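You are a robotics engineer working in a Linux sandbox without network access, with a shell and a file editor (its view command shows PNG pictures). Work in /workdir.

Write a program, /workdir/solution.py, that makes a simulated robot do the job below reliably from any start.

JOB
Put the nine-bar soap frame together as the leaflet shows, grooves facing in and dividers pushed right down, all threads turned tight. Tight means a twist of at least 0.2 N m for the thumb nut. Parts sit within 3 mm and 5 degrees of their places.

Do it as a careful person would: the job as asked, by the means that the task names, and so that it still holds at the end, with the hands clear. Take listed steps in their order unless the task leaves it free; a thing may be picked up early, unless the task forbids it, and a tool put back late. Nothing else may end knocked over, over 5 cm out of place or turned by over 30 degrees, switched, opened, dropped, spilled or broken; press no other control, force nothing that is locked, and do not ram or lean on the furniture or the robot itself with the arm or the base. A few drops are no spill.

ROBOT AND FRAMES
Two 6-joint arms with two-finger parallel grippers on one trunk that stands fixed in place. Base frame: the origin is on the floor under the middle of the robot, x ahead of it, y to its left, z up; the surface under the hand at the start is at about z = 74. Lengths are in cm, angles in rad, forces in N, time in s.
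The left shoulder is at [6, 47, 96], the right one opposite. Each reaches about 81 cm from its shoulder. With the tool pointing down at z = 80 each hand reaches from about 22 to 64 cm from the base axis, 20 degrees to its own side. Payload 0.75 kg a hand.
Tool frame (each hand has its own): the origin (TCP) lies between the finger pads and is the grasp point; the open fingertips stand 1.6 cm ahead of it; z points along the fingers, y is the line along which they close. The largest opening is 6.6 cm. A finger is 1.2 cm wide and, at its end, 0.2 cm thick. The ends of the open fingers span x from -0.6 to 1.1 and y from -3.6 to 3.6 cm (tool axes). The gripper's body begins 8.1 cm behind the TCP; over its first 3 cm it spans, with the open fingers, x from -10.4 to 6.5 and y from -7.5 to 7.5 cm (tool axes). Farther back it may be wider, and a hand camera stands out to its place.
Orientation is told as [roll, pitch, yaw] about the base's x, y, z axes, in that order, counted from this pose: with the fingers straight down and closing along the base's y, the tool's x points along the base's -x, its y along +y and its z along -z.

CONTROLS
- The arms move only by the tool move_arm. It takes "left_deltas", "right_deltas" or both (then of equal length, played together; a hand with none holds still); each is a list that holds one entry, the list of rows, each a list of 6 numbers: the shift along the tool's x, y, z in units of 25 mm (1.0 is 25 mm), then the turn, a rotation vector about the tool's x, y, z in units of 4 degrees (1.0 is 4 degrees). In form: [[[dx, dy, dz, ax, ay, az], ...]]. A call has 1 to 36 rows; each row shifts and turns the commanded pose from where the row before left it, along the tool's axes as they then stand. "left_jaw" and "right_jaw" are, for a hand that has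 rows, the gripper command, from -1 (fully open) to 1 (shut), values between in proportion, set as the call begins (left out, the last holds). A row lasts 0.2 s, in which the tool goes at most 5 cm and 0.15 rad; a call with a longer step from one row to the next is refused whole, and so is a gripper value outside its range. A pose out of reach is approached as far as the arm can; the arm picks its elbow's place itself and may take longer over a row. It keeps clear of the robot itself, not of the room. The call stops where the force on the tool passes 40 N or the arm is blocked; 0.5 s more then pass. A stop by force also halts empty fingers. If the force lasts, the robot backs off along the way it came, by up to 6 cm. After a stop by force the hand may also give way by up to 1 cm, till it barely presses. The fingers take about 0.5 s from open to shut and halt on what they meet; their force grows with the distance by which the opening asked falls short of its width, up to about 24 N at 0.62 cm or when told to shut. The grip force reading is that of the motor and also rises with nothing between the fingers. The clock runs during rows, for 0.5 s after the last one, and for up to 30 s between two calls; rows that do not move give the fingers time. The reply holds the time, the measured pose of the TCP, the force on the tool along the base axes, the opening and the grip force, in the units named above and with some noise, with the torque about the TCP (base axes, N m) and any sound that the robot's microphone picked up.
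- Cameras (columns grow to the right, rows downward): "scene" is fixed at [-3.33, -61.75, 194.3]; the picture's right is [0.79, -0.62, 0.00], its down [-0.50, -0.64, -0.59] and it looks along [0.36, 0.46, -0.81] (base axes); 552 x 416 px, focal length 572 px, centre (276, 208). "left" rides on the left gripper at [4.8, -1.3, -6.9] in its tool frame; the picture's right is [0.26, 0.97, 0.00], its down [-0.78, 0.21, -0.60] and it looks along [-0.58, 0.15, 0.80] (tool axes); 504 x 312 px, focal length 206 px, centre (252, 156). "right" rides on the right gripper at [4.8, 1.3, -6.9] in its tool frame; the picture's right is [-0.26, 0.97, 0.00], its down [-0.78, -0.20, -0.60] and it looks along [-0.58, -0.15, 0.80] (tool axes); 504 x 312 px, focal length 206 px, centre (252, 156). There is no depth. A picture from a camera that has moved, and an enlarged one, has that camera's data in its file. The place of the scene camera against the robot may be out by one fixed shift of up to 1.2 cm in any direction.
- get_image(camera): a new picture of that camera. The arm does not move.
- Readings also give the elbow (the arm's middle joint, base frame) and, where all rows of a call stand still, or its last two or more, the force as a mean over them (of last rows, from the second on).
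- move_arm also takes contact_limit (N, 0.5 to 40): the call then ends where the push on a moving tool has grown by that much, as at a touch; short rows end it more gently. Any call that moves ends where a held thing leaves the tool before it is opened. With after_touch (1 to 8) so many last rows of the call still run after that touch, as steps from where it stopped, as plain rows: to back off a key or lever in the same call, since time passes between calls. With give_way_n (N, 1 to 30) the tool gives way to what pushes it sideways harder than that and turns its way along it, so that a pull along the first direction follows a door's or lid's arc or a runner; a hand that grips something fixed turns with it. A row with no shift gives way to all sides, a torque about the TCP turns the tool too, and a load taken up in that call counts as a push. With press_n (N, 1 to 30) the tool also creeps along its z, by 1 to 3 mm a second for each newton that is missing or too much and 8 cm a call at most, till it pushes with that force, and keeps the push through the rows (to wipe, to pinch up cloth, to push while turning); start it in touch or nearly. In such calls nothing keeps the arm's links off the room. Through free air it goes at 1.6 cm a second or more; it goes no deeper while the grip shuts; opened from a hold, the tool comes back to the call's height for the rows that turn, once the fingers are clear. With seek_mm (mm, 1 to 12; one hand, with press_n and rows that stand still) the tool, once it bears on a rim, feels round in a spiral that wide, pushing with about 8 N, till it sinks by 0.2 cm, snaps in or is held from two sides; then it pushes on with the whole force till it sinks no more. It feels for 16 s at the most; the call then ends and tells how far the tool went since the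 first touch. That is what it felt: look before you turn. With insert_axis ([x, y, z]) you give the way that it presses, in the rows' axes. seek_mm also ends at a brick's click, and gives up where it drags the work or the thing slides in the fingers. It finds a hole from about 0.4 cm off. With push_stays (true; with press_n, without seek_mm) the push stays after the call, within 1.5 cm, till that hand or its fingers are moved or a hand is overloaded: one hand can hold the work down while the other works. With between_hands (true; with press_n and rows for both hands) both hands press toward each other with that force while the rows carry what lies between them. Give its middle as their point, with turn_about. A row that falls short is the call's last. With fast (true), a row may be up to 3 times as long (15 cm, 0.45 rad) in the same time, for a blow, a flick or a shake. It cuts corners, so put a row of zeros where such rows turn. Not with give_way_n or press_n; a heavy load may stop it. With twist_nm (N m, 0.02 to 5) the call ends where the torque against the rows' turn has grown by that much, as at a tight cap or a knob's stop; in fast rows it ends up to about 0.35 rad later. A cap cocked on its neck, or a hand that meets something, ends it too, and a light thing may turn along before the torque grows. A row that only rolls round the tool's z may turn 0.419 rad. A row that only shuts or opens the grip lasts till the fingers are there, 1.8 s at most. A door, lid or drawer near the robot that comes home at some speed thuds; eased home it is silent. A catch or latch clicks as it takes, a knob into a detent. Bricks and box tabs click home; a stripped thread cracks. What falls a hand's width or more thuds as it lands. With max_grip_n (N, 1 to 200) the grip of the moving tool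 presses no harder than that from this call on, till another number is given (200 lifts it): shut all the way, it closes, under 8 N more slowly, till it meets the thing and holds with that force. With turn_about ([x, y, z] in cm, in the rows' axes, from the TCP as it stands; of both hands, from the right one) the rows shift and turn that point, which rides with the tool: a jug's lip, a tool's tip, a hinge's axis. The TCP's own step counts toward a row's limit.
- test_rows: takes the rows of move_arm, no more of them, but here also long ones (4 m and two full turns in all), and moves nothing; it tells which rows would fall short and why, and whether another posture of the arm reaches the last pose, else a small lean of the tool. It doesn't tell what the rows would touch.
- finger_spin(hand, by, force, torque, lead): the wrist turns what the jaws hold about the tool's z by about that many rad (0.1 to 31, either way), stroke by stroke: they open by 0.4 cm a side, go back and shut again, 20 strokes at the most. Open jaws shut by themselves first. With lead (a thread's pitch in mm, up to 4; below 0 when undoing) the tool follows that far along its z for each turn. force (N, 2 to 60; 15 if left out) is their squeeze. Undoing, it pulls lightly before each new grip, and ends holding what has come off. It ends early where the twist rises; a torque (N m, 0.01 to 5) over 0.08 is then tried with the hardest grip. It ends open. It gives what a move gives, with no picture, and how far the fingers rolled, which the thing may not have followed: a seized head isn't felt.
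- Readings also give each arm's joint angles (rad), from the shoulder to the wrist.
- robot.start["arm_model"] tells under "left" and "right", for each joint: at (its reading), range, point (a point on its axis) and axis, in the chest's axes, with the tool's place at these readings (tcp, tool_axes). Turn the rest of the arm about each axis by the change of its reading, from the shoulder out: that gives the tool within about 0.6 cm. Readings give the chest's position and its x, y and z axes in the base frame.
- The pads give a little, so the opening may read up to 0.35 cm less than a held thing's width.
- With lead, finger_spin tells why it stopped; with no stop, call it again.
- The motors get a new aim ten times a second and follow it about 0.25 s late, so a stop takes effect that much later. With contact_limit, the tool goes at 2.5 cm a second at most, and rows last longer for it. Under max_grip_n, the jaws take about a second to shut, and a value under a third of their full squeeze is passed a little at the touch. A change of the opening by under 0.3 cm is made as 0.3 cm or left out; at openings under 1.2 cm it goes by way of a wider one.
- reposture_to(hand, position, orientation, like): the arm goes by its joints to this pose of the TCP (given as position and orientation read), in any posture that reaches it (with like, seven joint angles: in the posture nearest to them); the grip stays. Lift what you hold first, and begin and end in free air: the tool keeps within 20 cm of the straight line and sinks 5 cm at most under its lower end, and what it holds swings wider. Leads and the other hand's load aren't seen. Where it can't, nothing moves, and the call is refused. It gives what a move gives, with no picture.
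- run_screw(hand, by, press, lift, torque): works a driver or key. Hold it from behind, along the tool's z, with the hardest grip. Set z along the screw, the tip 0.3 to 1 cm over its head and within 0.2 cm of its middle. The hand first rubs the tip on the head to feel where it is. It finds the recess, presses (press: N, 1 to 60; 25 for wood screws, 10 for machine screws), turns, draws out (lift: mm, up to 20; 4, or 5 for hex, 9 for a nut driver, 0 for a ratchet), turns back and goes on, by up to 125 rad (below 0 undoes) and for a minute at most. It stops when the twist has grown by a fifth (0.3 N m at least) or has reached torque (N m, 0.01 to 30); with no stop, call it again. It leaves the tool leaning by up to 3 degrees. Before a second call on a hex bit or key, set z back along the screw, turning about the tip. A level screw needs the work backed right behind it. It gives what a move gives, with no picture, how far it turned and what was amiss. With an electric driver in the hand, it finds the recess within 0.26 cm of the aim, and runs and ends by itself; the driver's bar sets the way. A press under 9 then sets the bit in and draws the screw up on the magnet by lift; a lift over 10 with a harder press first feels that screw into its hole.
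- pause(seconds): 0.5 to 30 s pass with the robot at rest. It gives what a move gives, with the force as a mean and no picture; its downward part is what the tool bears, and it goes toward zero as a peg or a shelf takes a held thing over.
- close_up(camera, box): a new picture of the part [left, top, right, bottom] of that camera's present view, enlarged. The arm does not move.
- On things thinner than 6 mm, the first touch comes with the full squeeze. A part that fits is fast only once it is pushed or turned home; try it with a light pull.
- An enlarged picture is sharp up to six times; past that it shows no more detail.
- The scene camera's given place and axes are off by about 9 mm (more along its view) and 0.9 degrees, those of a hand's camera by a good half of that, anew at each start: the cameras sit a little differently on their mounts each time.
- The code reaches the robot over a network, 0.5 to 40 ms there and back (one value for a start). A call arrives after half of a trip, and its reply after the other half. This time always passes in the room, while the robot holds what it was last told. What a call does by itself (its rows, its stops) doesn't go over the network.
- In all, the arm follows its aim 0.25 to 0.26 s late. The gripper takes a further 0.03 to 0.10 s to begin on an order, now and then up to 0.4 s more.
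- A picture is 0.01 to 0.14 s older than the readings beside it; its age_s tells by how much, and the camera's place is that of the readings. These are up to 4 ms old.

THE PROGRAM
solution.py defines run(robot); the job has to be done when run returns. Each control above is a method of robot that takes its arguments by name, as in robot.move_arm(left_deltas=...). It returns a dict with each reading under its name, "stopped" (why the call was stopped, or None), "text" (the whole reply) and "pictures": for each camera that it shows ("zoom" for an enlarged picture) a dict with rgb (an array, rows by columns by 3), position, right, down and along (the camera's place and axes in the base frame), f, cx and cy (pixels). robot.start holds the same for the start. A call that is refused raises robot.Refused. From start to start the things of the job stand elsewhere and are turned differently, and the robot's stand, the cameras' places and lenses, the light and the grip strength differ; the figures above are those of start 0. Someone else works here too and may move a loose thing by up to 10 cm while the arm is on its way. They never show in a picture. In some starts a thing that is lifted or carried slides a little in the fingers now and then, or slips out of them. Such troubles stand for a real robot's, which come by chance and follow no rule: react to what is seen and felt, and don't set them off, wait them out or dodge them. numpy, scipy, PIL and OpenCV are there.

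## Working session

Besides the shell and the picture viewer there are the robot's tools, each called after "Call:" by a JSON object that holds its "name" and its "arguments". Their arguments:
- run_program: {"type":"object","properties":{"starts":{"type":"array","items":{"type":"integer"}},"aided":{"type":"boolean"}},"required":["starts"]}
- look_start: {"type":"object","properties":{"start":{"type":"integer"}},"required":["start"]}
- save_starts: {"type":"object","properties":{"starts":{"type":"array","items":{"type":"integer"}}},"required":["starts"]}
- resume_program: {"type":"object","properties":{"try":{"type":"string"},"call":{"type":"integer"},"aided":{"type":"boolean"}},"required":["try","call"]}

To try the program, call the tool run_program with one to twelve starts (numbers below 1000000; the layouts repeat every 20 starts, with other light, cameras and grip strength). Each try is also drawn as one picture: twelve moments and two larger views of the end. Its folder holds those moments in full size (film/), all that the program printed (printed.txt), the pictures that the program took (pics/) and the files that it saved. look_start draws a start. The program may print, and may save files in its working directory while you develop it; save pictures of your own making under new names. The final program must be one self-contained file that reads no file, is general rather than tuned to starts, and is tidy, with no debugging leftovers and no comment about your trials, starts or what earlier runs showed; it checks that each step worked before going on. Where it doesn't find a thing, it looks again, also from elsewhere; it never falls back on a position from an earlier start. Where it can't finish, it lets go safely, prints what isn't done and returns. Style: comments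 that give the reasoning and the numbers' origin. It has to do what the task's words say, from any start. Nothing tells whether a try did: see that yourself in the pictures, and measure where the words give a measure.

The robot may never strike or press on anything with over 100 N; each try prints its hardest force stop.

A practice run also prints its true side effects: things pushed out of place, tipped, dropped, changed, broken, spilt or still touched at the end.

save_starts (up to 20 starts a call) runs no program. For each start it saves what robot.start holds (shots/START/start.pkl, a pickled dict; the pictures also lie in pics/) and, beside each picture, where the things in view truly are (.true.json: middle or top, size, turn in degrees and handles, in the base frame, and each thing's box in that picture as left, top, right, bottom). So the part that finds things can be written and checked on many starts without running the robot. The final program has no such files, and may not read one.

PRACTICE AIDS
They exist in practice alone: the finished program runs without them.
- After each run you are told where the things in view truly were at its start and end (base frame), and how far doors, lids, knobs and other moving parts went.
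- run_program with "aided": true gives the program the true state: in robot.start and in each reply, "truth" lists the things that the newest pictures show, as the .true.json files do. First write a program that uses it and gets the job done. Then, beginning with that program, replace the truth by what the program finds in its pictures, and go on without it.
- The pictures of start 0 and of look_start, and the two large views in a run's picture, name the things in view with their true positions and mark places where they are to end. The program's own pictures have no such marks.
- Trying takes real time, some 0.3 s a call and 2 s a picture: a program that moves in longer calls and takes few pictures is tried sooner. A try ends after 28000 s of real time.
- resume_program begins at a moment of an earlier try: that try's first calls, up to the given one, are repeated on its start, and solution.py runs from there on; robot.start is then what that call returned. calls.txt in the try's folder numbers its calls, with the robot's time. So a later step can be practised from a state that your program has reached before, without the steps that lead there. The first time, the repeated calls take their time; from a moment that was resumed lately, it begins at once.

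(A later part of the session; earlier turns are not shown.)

```bash
cd /workdir && cat src/f_find.py src/g_grasp.py
```

```text
# ---------------------------------------------------------------------------------------------
# Finding things: their colour tells where to try, their edges decide
# ---------------------------------------------------------------------------------------------

STOCK = {'base': 1, 'long rack': 1, 'short rack': 1, 'side': 2, 'end': 2, 'long divider': 2, 'cross divider': 2,
         'bar': 2, 'nut': 4}
PLATES = ('side', 'end', 'long divider', 'cross divider')
# The racks' slots, across the rack, with what they are made for.
SLOTS = {'long rack': (('long divider', -2.0), ('long divider', 1.6), ('side', 5.6), ('side', 10.0)),
         'short rack': (('cross divider', -2.0), ('cross divider', 1.6), ('end', 5.6), ('end', 10.0))}
RACK_BOARD = 0.8
HALF_TURN = flat(0, 0, 0, np.pi)
ARMS_REACH = np.array([(15.0, -75.0), (80.0, 75.0)])    # the part of the table worth searching


def rolled(kind, roll):
    """The pose of a thing that is rolled about its length and has its middle at the origin."""
    return pose(rotation=turn(X * roll)) @ pose(-SHAPES[kind].middle)


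def middle_height(kind, roll):
    return -apply(rolled(kind, roll), SHAPES[kind].points)[:, 2].min()


class Finder(Cell):
    def __init__(self, robot):
        super().__init__(robot)
        self.front = None

    def all_of(self, *kinds):
        return [body for body in self.things if body.kind in kinds]

    @property
    def base(self):
        return self.all_of('base')[0]

    def add(self, body, doubts, frame=None):
        self.things.append(body)
        self.belief.reset(body, doubts, frame)

    def drop(self, body):
        for thing in self.things:
            if thing.parent is body:
                thing.hand_to(body.parent)
        self.things.remove(body)
        self.belief.forget(body)

    def chart(self, view):
        """For every second pixel: where it meets the known scene, what that is, and its look against the table's."""
        pixels = np.stack(np.meshgrid(*(np.arange(4.0, n - 4, 2) for n in view.size)), -1)
        depth, tint, _ = view.cast(pixels.reshape(-1, 2), self.scene)
        points = apply(view.camera.T, view.rays(pixels) * depth.reshape(*pixels.shape[:2], 1))
        tint = tint.reshape(pixels.shape[:2])
        looks = sample(view.looks(1.5), pixels)
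        searched = np.all((points[..., :2] > ARMS_REACH[0]) & (points[..., :2] < ARMS_REACH[1]), axis=-1) & (tint < FINGER)
        woody = searched & (norm((looks - LOOKS[TABLE]) / LOOK_SPREAD, axis=-1) < 2.2)
        if woody.sum() > 200:
            looks += LOOKS[TABLE] - np.median(looks[woody], axis=0)
        return points, np.where(searched, tint, HIDDEN), looks

    def spots(self, view, kind, height, level=None):
        """Where the middle of a thing could be, going by pixels of its colour that nothing known explains."""
        points, tint, looks = self.chart(view)
        own = SHAPES[kind].solids[0].tint
        misfit = [np.min([norm((looks - LOOKS[t] - shade * UPRIGHT_SHADE) / LOOK_SPREAD, axis=-1)
                          for shade in (0, 0.5, 1)], axis=0) for t in range(BLACK + 1)]
        mask = (misfit[own] < 3.0) & (misfit[own] < np.minimum(misfit[TABLE], misfit[RACK]))
        if own == BLACK:
            mask = looks[..., 0] < LOOKS[BLACK, 0] + 0.25
        # A patch much broader than the thing is something else, such as the floor.
        eye = view.camera.at
        broad = 0.5 * view.f * norm(SHAPES[kind].size[1:]) / norm(points - eye, axis=-1)
        inward = cv2.distanceTransform(mask.astype(np.uint8), cv2.DIST_L2, 3)
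        apart = cv2.distanceTransform((inward < broad).astype(np.uint8), cv2.DIST_L2, 3)
        mask &= (apart > 1.5 * broad) & (tint != HIDDEN) & (misfit[own] < np.choose(np.minimum(tint, BLACK), misfit))
        if kind == 'base':
            mask &= inward > 0.05 * broad
        points = points[mask]
        rise = height + (0 if level is None else level - points[:, 2:])
        return points + (eye - points) * rise / (eye[2] - points[:, 2:])

    def guesses(self, view, spots, members, period):
        """The best few (score, pose) of a group of things, tried at each spot in every direction."""
        carrier = Body('carrier')
        bodies = [Body(kind, T, carrier) for kind, T in members]
        length = max(body.shape.size[0] for body in bodies)
        found = []
        cells = np.floor(spots / (*[min(2 * length, 12.0)] * 2, 1.5))
        for cell in np.unique(cells, axis=0):
            near = spots[(cells == cell).all(1)]
            if len(near) < 4:
                continue
            middle = np.median(near, axis=0)
            pixel = norm(middle - view.camera.at) / view.f
            pitch = max(1.5 * pixel, length / 40)
            near = near[np.unique(np.round(near[:, :2] / pitch), axis=0, return_index=True)[1]]
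            turns = np.arange(-15 * DEG, 15 * DEG, 2 * pitch / length)
            for yaw in np.arange(0, period - 0.01, 30 * DEG):
                carrier.local = flat(*middle, yaw)
                steps = np.zeros((len(near), len(turns), 6))
                steps[..., :3], steps[..., 5] = apply(inverse(carrier.T), near)[:, None], turns
                steps = steps.reshape(-1, 6)
                merits, count = step_merits(view, bodies, self.scene + bodies, carrier, steps, pitch / pixel)
                # Few marks fit anywhere by chance, so each score is thinned by some that count as misses.
                found += distinct([(merits[k] / (count + 8), carrier.local @ step_pose(steps[k]))
                                   for k in np.argsort(-merits)[:40]], 0.3, length)[:2]
        return found

    def tally(self, views, bodies):
        """For each picture, how many marks of the bodies fit and how many there are."""
        rows = np.zeros((len(views), 2))
        for row, view in zip(rows, views):
            with self.posed(view.stance):
                marks = Marks(view, bodies, self.scene)
                if marks.count:
                    marks.search(3 * marks.errors() + 2)
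                    row[:] = marks.hits().sum(), marks.count
        return rows.T

    def try_out(self, views, group, doubts, frame=None):
        """Fits new bodies to the pictures and takes them out again. Gives their share of fitting marks, and the state."""
        before = self.belief.saved()
        for body, own in zip(group, doubts):
            self.add(body, own, frame)
        for view in views:
            with self.posed(view.stance):
                state = self.belief.saved()
                support = np.array(list(self.belief.update(view, group, self.scene).values()) or [(0, 1)])
                if np.average(support[:, 0], weights=support[:, 1]) < 0.4:
                    self.belief.restore(state)
        hits, count = self.tally(views, group)
        share = hits.sum() / (count.sum() + 10)
        others = [body for body in self.things if body not in group]
        if np.sum((hits > 0.5 * count) & (hits >= 6)) < min(len(views), 2) or gap(group, others, True, 0.0) < -0.45:
            share = 0.0
        if self.verbose: print('   ', group[0].kind, hits, count, round(share, 2), group[0].middle, group[0].T[:3, 2], yaw_of(group[0].T) / DEG)
        state = self.belief.saved()
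        for body in group[::-1]:
            self.things.remove(body)
            self.belief.forget(body)
        self.belief.restore(before)
        return share, group, state

    def adopt(self, group, state):
        for body in group:
            self.add(body, doubt(1, 1))
        self.belief.restore(state)

    def find_fixture(self, views, kind):
        """Looks for the base, or for a rack with the plates in it; the cameras may still be degrees off."""
        plates = [(plate, flat(0, y, RACK_BOARD) @ HALF_TURN) for plate, y in SLOTS.get(kind, ())]
        key, centre = (plates[0][0], apply(plates[0][1], SHAPES[plates[0][0]].middle)) if plates else (kind, 1.9 * Z)
        members = [(name, pose(-centre) @ T) for name, T in [(kind, np.eye(4))] + plates]
        doubts = [doubt((2.5, 2.5, 0.01), (0.02, 0.02, 5.0))] + [doubt((0.15, 0.05, 0.02), (1.0, 0.05, 0.3))] * len(plates)
        for view in views:
            with self.posed(view.stance):
                spots = self.spots(view, key, centre[2], TABLE_Z)
                guesses = self.guesses(view, spots, members, 2 * np.pi if plates else np.pi)
            for score, T in distinct(guesses, 0.3, 0)[:2]:
                fixture = Body(kind, T @ members[0][1])
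                group = [fixture] + [Body(name, U, fixture) for name, U in plates]
                share, group, state = self.try_out(self.best_views(views, fixture, view), group, doubts)
                if share > FITTING:
                    return self.adopt(group, state)

    def best_views(self, views, body, first=None):
        """The few pictures that show most of a body."""
        self.things.append(body)
        count = self.tally(views, [body])[1] + [1000 * (view is first) for view in views]
        self.things.remove(body)
        return [views[k] for k in np.argsort(-count)[:4] if count[k] >= 6]

    def how_it_lies(self, views, kind, middle):
        """Tries the ways that a part can lie about a level frame at its middle; the plainest that fits well is taken."""
        if kind == 'nut':
            ways = [(yaw, roll) for roll, count in ((180, 1), (40, 4), (90, 4)) for yaw in np.arange(count) * 90]
        else:
            ways = [(0, roll) for roll in ((30, -30, 90, 60, -60) if kind == 'bar' else (90, -90, 45, -45, 180))]
        trials = []
        for yaw, roll in [(0, 0), (0, 0)] + ways:
            tilts = (12 if kind == 'bar' else 20, 20 if kind == 'nut' else 4) if trials else (1.0, 0.3)
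            body = Body(kind, middle @ flat(0, 0, 0, yaw * DEG) @ rolled(kind, roll * DEG))
            share, *found = self.try_out(views, [body], [doubt(0.7, (*tilts, 3))], body.T @ pose(body.shape.middle, turn(-X * roll * DEG)))
            trials.append((share - 0.07 * bool(trials), *found))
            if share > 0.78:
                break
        return max(trials, key=lambda trial: trial[0])

    def polish(self, views, body, carrier):
        """Slides a guess along its length and along the first picture's line of sight, to where all pictures agree."""
        length = body.shape.size[0]
        with self.posed(views[0].stance):
            ray = unit(apply(inverse(carrier.T), views[0].camera.at))
        for slide in (0.45 * length, 0.08 * length):
            steps = grid((slide, 0.5), (0.3, 0.3), (1.2, 0.4), 0, 0, (0.5 / length, 0.5 / length))
            steps[:, :3] = steps[:, :3] * (1, 1, 0) + steps[:, 2:3] * ray
            merits, count = 0, 15
            for view in views:
                with self.posed(view.stance):
                    own, n = step_merits(view, [body], self.scene + [body], carrier, steps, 2.0)
                merits, count = merits + own, count + n
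            carrier.local = carrier.local @ step_pose(steps[merits.argmax()])
        return merits.max() / count

    def find_parts(self, views, kind):
        """Looks for the missing parts of one kind, however they lie. Each has to fit in two pictures or more."""
        guesses, polished = [], []
        length = SHAPES[kind].size[0]
        for view, roll in itertools.product(views, (0, 90 * DEG) if kind in PLATES else (0,)):
            with self.posed(view.stance):
                spots = self.spots(view, kind, middle_height(kind, roll))
                found = self.guesses(view, spots, [(kind, rolled(kind, roll))], 0.1 if kind == 'nut' else np.pi)
            guesses += [(score, T, view, roll) for score, T in found]
        for _, T, view, roll in distinct(guesses, 0.3, length)[:12]:
            carrier = Body('carrier', T)
            body = Body(kind, rolled(kind, roll), carrier)
            showing = self.best_views(views, body, view)
            if len(showing) > 1:
                polished.append((self.polish(showing, body, carrier), carrier.T, showing))
        for score, T, showing in distinct(polished, 0.33, length)[:STOCK[kind] + 2]:
            if self.verbose: print('  guess', kind, round(score, 2), T[:3, 3])
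            if len(self.all_of(kind)) < STOCK[kind] and gap([Body(kind, T @ rolled(kind, 0))], self.all_of(kind), enough=0.0) > -0.3:
                share, *found = self.how_it_lies(showing, kind, T)
                if share > 0.5:
                    self.adopt(*found)

    def find_front(self, views):
        """The x of the table's front edge before the base: the line with wood behind it and dark before it."""
        base, = self.all_of('base')
        xs, slants, ys = np.arange(12.0, base.at[0] - 8, 0.25), np.arange(-8, 9) * DEG, np.arange(-30.0, 31)
        x, slant, y = np.meshgrid(xs, slants, ys, indexing='ij')
        line = np.stack([x + slant * y, y + base.at[1], TABLE_Z + 0 * x], -1).reshape(-1, len(ys), 3)
        votes = np.zeros(len(line))
        for view in views:
            with self.posed(view.stance):
                pixels = [view.project(line + X * side) for side in (0.6, -0.6)]
            behind, before = (look_of(sample(view.rgb, own)) for own in pixels)
            woody = norm(((behind - LOOKS[TABLE]) / LOOK_SPREAD), axis=-1) < 3
            votes += np.sum(np.clip(behind[..., 0] - before[..., 0], 0, 0.5) * woody * view.inside(pixels[0]) * view.inside(pixels[1]), axis=1)
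        self.front = x.reshape(len(line), -1)[votes.argmax(), 0]
        if self.verbose: print('front', self.front, votes.max(), slant.reshape(len(line), -1)[votes.argmax(), 0] / DEG)

    def take_stock(self, views):
        """Finds what is missing in these pictures."""
        for kind in ('base', 'short rack', 'long rack'):
            if not self.all_of(kind):
                self.find_fixture(views, kind)
                for view in views if self.all_of(kind) else ():
                    with self.posed(view.stance):
                        self.fit(view)
        for kind in PLATES + ('bar', 'nut'):
            if len(self.all_of(kind)) < STOCK[kind]:
                self.find_parts(views, kind)


def distinct(guesses, least, length):
    """The (score, pose, ...) entries over a score, best first, without those that lie on a better one."""
    kept, extent = [], np.array([max(length / 3, 1.5), 1.5, 3.0])
    for guess in sorted(guesses, key=lambda guess: -guess[0]):
        if guess[0] > least and all(norm((guess[1][:3, 3] - other[1][:3, 3]) @ other[1][:3, :3] / extent) > 1 for other in kept):
            kept.append(guess)
    return kept


# ---------------------------------------------------------------------------------------------
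# Grips, and the places where the parts belong
# ---------------------------------------------------------------------------------------------

TIP = 1.55          # the fingertips, where the V-shaped fingers bear, lie this far ahead of the TCP
TIP_X = 0.35        # and the middle of their edge this far toward the camera

# Seats in the base's frame. Each wall's grooves (its +y) face the middle.
SEATS = {
    'side': [flat(0, -8.05, 1.6), flat(0, 8.05, 1.6, np.pi)],
    'end': [flat(10.45, 0, 1.6, np.pi / 2), flat(-10.45, 0, 1.6, -np.pi / 2)],
    'long divider': [flat(0, y, 2.0) for y in span(2.55)],
    'cross divider': [flat(x, 0, 2.0, np.pi / 2) for x in span(3.35)],
    'bar': [flat(0, y, 6.2) for y in span(8.05)],
    'nut': [flat(x, y, 7.4) for x in span(11.8) for y in span(8.05)]}


# How far over its seat a part's foot meets the posts, grooves or studs that guide it.
ENTRY = {'side': 4.6, 'end': 4.6, 'long divider': 4.2, 'cross divider': 4.2, 'bar': 2.6, 'nut': 1.4}
# Where a part can stand on the frame, as it is by then, to be passed from one arm to the other.
RELAYS = {'side': [flat(0, y, 2.0) for y in (0, 3, -3)],
          'end': [flat(0, y, 2.0, yaw * DEG) for yaw in (0, 40, -40) for y in ((0,) if yaw else (0, 3, -3))],
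          'bar': [flat(0, y, 6.2) for y in (0, 3, -3)],
          'nut': [flat(x, y, 7.4) for x in (0, 4, -4, 7, -7) for y in span(8.05)]}


def alike(kind, T):
    """The poses in which a part looks and works the same as in this one, without turning it over."""
    count = {'side': 1, 'end': 1, 'nut': 12}.get(kind, 2)
    return [T @ flat(0, 0, 0, 2 * np.pi * k / count) for k in range(count)]


class Grip:
    """A way to hold a part: the hand's pose in the part's frame, the width held, and how awkward it is."""

    def __init__(self, tip, toward, closing, lean, width, cost):
        axes = np.array([np.cross(closing, toward), closing, toward]).T @ turn(Y * lean)
        # Leaning lowers one corner of the fingertips' edge, which is 1.2 cm wide.
        self.T = pose(tip - 0.6 * abs(np.sin(lean)) * toward - axes @ (TIP_X, 0, TIP), axes)
        self.toward, self.width, self.cost = toward, width, cost + (lean / (15 * DEG)) ** 2
        self.opening = min(width + 1.4, WIDEST)

    def backed(self, by):
        """The hand's pose so many cm short of the grip."""
        return shifted(self.T, -by * self.toward)


def make_grips(kind):
    length, thick, tall = SHAPES[kind].size
    leans = np.array([0, 8, -8, 16, -16, 23, -23, 30, -30]) * DEG
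    grips = []
    if kind == 'nut':
        for angle, lean in itertools.product(np.arange(15, 360, 30) * DEG, np.r_[leans, np.array([40, -40, 50, -50]) * DEG]):
            grips.append(Grip(0.55 * Z, -Z, turn(Z * angle) @ Y, lean, 2.6, 0))
    elif kind == 'base':
        for sx, sy, flip, lean in itertools.product((1, -1), (1, -1), (1, -1), leans):
            grips += [Grip(np.array([9.6 * sx, 9.01 * sy, 4.5]), -Z, flip * Y, lean, 0.68, 0.5),
                      Grip(np.array([11.8 * sx, 7.1 * sy, 4.5]), -Z, flip * X, lean, 1.41, 0)]
    else:
        offsets = [s for s in np.arange(-9, 10) if abs(s) < length / 2 - 1.8]
        for s, lean, flip in itertools.product(offsets, leans, (1, -1)):
            # Far from the middle, the part's weight turns it between the fingertips.
            cost = (s / 3.0) ** 2
            grips.append(Grip(np.array([s, 0, 0.25 if kind == 'bar' else tall - 1.9]), -Z, flip * Y, lean, thick, cost))
            # A part that lies on its side is taken edge to edge, leaving room for the other hand.
            for side in (1, -1) if 3 <= abs(s) <= 5 else ():
                depth = thick / 2 - min(0.2 + 0.1 * thick, 0.6 * thick)
                grips.append(Grip(np.array([s, side * depth, tall / 2]), side * Y, flip * Z, lean, tall, cost))
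    return sorted(grips, key=lambda grip: grip.cost)


GRIPS = {kind: make_grips(kind) for kind in (*SEATS, 'base')}
# Poses in the air, between the arms, at which a part that lay on its side can change hands.
MEETINGS = {kind: [flat(x, y, TABLE_Z + 22, yaw) @ rolled(kind, roll) for x, y, yaw, roll in itertools.product(
    (30, 36), (0, 8, -8), np.arange(0, 360, 30) * DEG, (45 * DEG, -45 * DEG))] for kind in SEATS}
```

```bash
cd /workdir && cat src/h_hands.py
```

```text
# ---------------------------------------------------------------------------------------------
# Handling: choosing grips, taking parts, passing them on, setting them down
# ---------------------------------------------------------------------------------------------

NUDGED = doubt((0.12, 0.12, 0.02), (0.2, 0.1, 0.5))     # a thing at rest may have been brushed against
SHOVED = doubt((0.8, 0.8, 0.05), (1.0, 0.3, 4.0))
IN_HAND = doubt((0.04, 0.02, 0.04), (1.5, 1.0, 0.5))    # about the fingertips; a plate rocks between them
SLID = doubt((0.5, 0.05, 0.5), (4.0, 8.0, 2.0))

Plan = collections.namedtuple('Plan', 'cost part arm grip start goal', defaults=[None] * 5)
NO_PLAN = Plan(np.inf)


def cost_of(option):
    return option[0]


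def fingertips(arm):
    return arm.hand.T @ pose((TIP_X, 0, TIP))


def level_frame(body):
    return flat(*body.middle, yaw_of(body.T))


def strain(arm, T):
    """How badly a hand pose suits the arm: 0 well within reach, infinite out of it."""
    q = arm.joints_for(T)
    return np.inf if arm.margin(q) < 0.06 else (max(0.95 - q[2], 0) / 0.2) ** 2 + 0.03 * q[5] ** 2


class Hands(Finder):
    def holder(self, part):
        return next((arm for arm in self.arms if arm.held is part), None)

    def sighted(self, camera, body, points=None, first=1.0):
        """Whether a picture shows a body, which may have moved a little or, failing that, more; None if out of view."""
        arm = self.holder(body)
        little, more, frame = (IN_HAND, SLID, fingertips(arm)) if arm else (NUDGED, SHOVED, level_frame(body))
        view = self.picture(camera, points)
        for slack in (first * little, more) if view else ():
            before = self.belief.saved()
            self.belief.loosen(body, slack, frame=frame)
            verdict = self.fit(view, [body]).get(body)
            if verdict is not False:
                return verdict
            self.belief.restore(before)
        return False if view else None

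    def shown(self, camera, points):
        """Those of the points that are in a camera's view and not behind an arm."""
        lens = self.lenses[camera]
        pixels = lens.project(points)
        depth = apply(inverse(camera.T), points)[:, 2]
        arms = [body for arm in self.arms for body in (arm.fingers if arm.camera is camera else arm.bodies)]
        return points[lens.inside(pixels) & (depth > 2.0) & (lens.cast(pixels, arms)[0] > depth - 0.3)]

    def measure(self, arm, body, first=1.0):
        """Finds where a body is against what is near it, with every camera that sees it. Gives their verdicts."""
        own = body.shape.points
        points = apply(body.T, np.vstack([own, own + np.sign(own - body.shape.middle) * (1.5, 1.0, 0) - 3.0 * Z]))
        seen = []
        for camera in (self.other(arm).camera, arm.camera, self.scene_camera):
            shown = self.shown(camera, points)
            if len(shown) > 0.05 * len(points):
                seen.append(self.sighted(camera, body, shown, 0.0 if any(seen) else first))
        self.note('measured', seen)
        return seen

    def measure_held(self, arm, first=1.0):
        self.check_hold(arm)
        if not any(self.measure(arm, arm.held, first)):
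            raise Lost(arm.held)

    def is_free(self, arm, part, T, grip):
        """Whether the hand can come to this grip on a part that is at T, and leave it, without touching anything."""
        others = [body for body in self.obstacles if body is not part and body not in self.other(arm).bodies]
        poses = T @ grip.T, T @ grip.backed(2.5)
        return all(arm.gap_at(arm.joints_for(U), others, grip.opening, loaded=False) > 0.1 for U in poses)

    def grips_at(self, arm, part, T):
        """The cost of each of a part's grips that the arm can reach, and lift, with the part at T."""
        costs = {}
        for grip in [arm.grip] if arm.held is part else GRIPS[part.kind]:
            U = T @ grip.T
            cost = strain(arm, U) if U[2, 2] < -0.5 else np.inf
            if cost < np.inf:
                cost += 0.3 * strain(arm, shifted(U, 5 * Z))
            if cost < np.inf:
                costs[grip] = cost
        return costs

    def cheapest(self, starts, goals, arms):
        """The best plan to bring one of some (part, pose) starts to one of the goals, with one grip."""
        plans, sample_part = [], starts[0][0]
        for arm in [arm for arm in arms if self.holder(sample_part) in (None, arm)]:
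            ends = [(U, self.grips_at(arm, sample_part, U)) for goal in goals for U in alike(sample_part.kind, goal)]
            for part, T in starts:
                for grip, cost in ({arm.grip: 0.0} if arm.held is part else self.grips_at(arm, part, T)).items():
                    plans += [Plan(grip.cost + cost + costs[grip], part, arm, grip, T, U) for U, costs in ends if grip in costs]
        known = {}
        for plan in sorted(plans, key=cost_of):
            for T in (plan.goal,) if plan.arm.held is plan.part else (plan.start, plan.goal):
                key = plan.arm, plan.grip, id(T)
                if key not in known:
                    known[key] = self.is_free(plan.arm, plan.part, T, plan.grip)
                if not known[key]:
                    break
            else:
                return plan
        return NO_PLAN

    def meeting(self, part, goals):
        """A plan to lift a lying part and one to take it over in the air, with a grip that suits one of the goals."""
        options = []
        for giver in [arm for arm in self.arms if self.holder(part) in (None, arm)]:
            taker = self.other(giver)
            lifts = {giver.grip: 0.0} if giver.held is part else self.grips_at(giver, part, part.T)
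            lifts = [grip for grip in sorted(lifts, key=lambda grip: grip.cost + lifts[grip])
                     if giver.held is part or self.is_free(giver, part, part.T, grip)][:8]
            onward = {}
            for U in [U for goal in goals for U in alike(part.kind, goal)] if lifts else ():
                for grip, cost in self.grips_at(taker, part, U).items():
                    onward[grip] = min(cost + grip.cost, onward.get(grip, np.inf))
            for T in MEETINGS[part.kind] if onward else ():
                gives = [(grip.cost + strain(giver, T @ grip.T), grip) for grip in lifts if (T @ grip.T)[2, 2] < -0.3]
                takes = self.grips_at(taker, part, T) if min(gives, key=cost_of, default=NO_PLAN)[0] < np.inf else {}
                options += [(first + takes[grip] + onward[grip], giver, lift, grip, T)
                            for first, lift in gives if first < np.inf for grip in takes if grip in onward]
        for cost, giver, lift, grip, T in sorted(options, key=cost_of)[:600]:
            taker = self.other(giver)
            with self.posed([(giver, giver.joints_for(T @ lift.T), lift.opening)]):
                if all(taker.gap_at(taker.joints_for(T @ grip.backed(by)), giver.bodies, opening) > 0.8
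                       for by, opening in ((0.0, grip.opening), (3.0, WIDEST))):
                    return Plan(cost, part, giver, lift, part.T, T), grip
        return NO_PLAN, None

    def faces_right_way(self, part, view):
        """Whether a wall's grooves are on the side where its model has them; if not, the model is turned round."""
        T, scores = part.T, []
        for U in (T @ HALF_TURN, T):
            part.put(U)
            hits, count = self.tally([view], [part])
            scores.append(hits[0] - 0.5 * count[0])
        self.note('grooves', scores)
        if scores[0] > scores[1] + 3:
            part.put(T @ HALF_TURN)
            self.belief.reset(part, NUDGED)
        return scores[0] <= scores[1] + 3

    def reach_for(self, arm, part, grip):
        """Brings the open fingers round a part, looking at it twice on the way."""
        self.travel(arm, arm.within_reach(part.T @ grip.backed(6.5)), {arm: WIDEST})
        for height in (3.2, 3.0):
            if not self.sighted(arm.camera, part):
                raise Lost(part)
            if not self.is_free(arm, part, part.T, grip) or strain(arm, part.T @ grip.T) == np.inf:
                raise Trouble(f'the {part.kind} lies otherwise than it seemed from afar')
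            if height > 3.0 and part.kind in ('side', 'end') and not self.holder(part):
                if not self.faces_right_way(part, self.picture(arm.camera)):
                    raise Trouble(f'the {part.kind} has its grooves on the other side')
            self.line(arm, part.T @ grip.backed(height), widths={arm: WIDEST if height > 3.0 else grip.opening})
        self.settle(arm, part.T @ grip.backed(3.0), 0.2)
        self.line(arm, part.T @ grip.T, 1.0)
        self.settle(arm, part.T @ grip.T)
        if grip.width > 10 * part.shape.size[1]:
            # A divider that lies flat is only 3 mm high: the fingertips have to rest on the table.
            self.line(arm, part.T @ grip.backed(-0.5), 0.5)

    def shut_on(self, arm, part, grip):
        self.jaws(arm, 0.0)
        self.note('shut', part.kind, arm.width, show(inverse(part.T @ grip.T) @ arm.hand.T))
        if not -0.35 < arm.width - grip.width < 0.3 or arm.width < 0.1:
            raise Trouble(f'the fingers shut to {arm.width:.1f} cm on the {part.kind}, which is {grip.width:.1f} cm thick')

    def take_hold(self, arm, part, grip):
        """From now on the part rides with the hand. The fingers have centred it and turned it square to them."""
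        miss = step_between(part.T @ grip.T @ pose((TIP_X, 0, TIP)), fingertips(arm)) * (1, 0, 1, 0, 1, 0)
        part.parent, arm.held, arm.grip, arm.hold = arm.hand, part, grip, arm.width
        part.local = inverse(grip.T @ pose((TIP_X, 0, TIP)) @ step_pose(miss) @ pose((-TIP_X, 0, -TIP)))
        self.belief.reset(part, doubt((0.1, 0.04, 0.1), (2.0, 1.5, 1.0)), fingertips(arm))

    def pick(self, plan):
        arm, part = plan.arm, plan.part
        if arm.held is not part:
            self.reach_for(arm, part, plan.grip)
            self.shut_on(arm, part, plan.grip)
            height = 6.0 if part.parent is self.base else 3.5
            self.take_hold(arm, part, plan.grip)
            self.line(arm, arm.within_reach(shifted(arm.hand.T, height * Z)), 1.0)
        self.check_hold(arm)

    def has_slipped(self, arm):
        """Fingers that have lost their part shut further. A nut that turns from its corners to its flats takes 0.2 cm."""
        return arm.held and arm.width < max(arm.hold - 0.5, 0.08)

    def check_hold(self, arm):
        if self.has_slipped(arm):
            raise Lost(arm.held)

    def back_off(self, arm, opening, way=Z):
        """Opens the fingers a little, draws the hand clear and opens them fully."""
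        self.jaws(arm, opening)
        self.line(arm, arm.within_reach(shifted(arm.hand.T, 3.0 * way)), 1.0)
        self.line(arm, arm.within_reach(shifted(arm.hand.T, 4.0 * way)), widths={arm: WIDEST})

    def let_go(self, arm, parent):
        part, arm.held = arm.held, None
        part.hand_to(parent)
        self.back_off(arm, arm.grip.opening)

    def hand_over(self, plan, grip):
        """Carries the held part to the meeting place, where the other hand takes it."""
        giver, taker, part = plan.arm, self.other(plan.arm), plan.part
        self.travel(giver, plan.goal @ inverse(part.local))
        self.reach_for(taker, part, grip)
        self.check_hold(giver)
        self.shut_on(taker, part, grip)
        away = -part.T[:3, :3] @ giver.grip.toward
        self.take_hold(taker, part, grip)
        giver.held = None
        self.back_off(giver, giver.grip.opening, away)
        self.check_hold(taker)

    def stand_by(self, arm, points, working):
        """Places an arm's camera where it sees these points past the other arm, which is to work at the given poses."""
        other, target = self.other(arm), points.mean(0)
        ghosts = []
        for T in working:
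            with self.posed([(other, other.joints_for(T), other.width)]):
                ghosts += [Body(body.kind, body.T) for body in other.bodies]
        lens = copy.copy(self.lenses[arm.camera])

        def worth(T):
            lens.camera = Body('camera', T @ arm.camera.local)
            depth = apply(inverse(lens.camera.T), points)[:, 2]
            pixels = lens.project(points)
            own = [Body(finger.kind, T @ finger.local) for finger in arm.fingers]
            shown = lens.cast(pixels, ghosts[:len(other.bodies)] + own)[0] > depth
            return np.mean(shown & lens.inside(pixels)) - depth.mean() / 100

        straight = np.arctan2(*(target - arm.mount.at)[1::-1])
        options = [(worth(arm.hand.T) + 0.12, None)] if arm.gap_at(arm.q, ghosts, table=False) > 2.0 else []
        for off, (distance, dip) in itertools.product((0, 0.5, -0.5, 1.0, -1.0), ((22, 42), (30, 40), (40, 38))):
            T = self.vantage(arm, target, distance, [sight(straight + off, dip * DEG)], ghosts)
            if T is not None:
                options.append((worth(T), T))
        for score, T in sorted(options, key=lambda option: -option[0]):
            path = T is not None and self.clear_way(arm, T, self.obstacles)
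            self.note('stand by', arm.name, round(score, 2), T is None or bool(path))
            if path:
                self.follow({arm: path}, {arm: WIDEST})
            if path or T is None:
                return
        self.park(arm)

    def carried_to(self, arm, T):
        """The hand's pose that brings the held part's foot to T. How a plate rocks between the fingers is left alone."""
        local = arm.held.local
        closing = local[1, :3] * np.sign(local[1, 1])
        rocked = np.arctan2(closing[2], closing[1]) * (arm.held.kind in PLATES and abs(closing[1]) > 0.9)
        return T @ inverse(local @ pose(rotation=turn(X * rocked)))

    def put_down(self, arm, T, parent):
        """Stands the held part on a level spot."""
        part = arm.held
        self.travel(arm, arm.within_reach(self.carried_to(arm, shifted(T, 3.0 * Z))))
        self.stand_by(self.other(arm), apply(T, part.shape.corners), [arm.hand.T, self.carried_to(arm, T)])
        self.measure_held(arm)
        self.line(arm, self.carried_to(arm, shifted(T, 0.8 * Z)), 1.0)
        self.settle(arm, self.carried_to(arm, shifted(T, 0.8 * Z)), 0.15)
        self.line(arm, self.carried_to(arm, shifted(T, -0.25 * Z)), 0.5)
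        self.check_hold(arm)
        self.let_go(arm, parent)
        part.put(T)
        self.belief.reset(part, doubt((0.25, 0.25, 0.03), (0.5, 0.3, 2.0)), level_frame(part))
        if not self.sighted(arm.camera, part):
            raise Lost(part)
        self.note('put down', part.kind, part.middle, truth_near(self, part))
```

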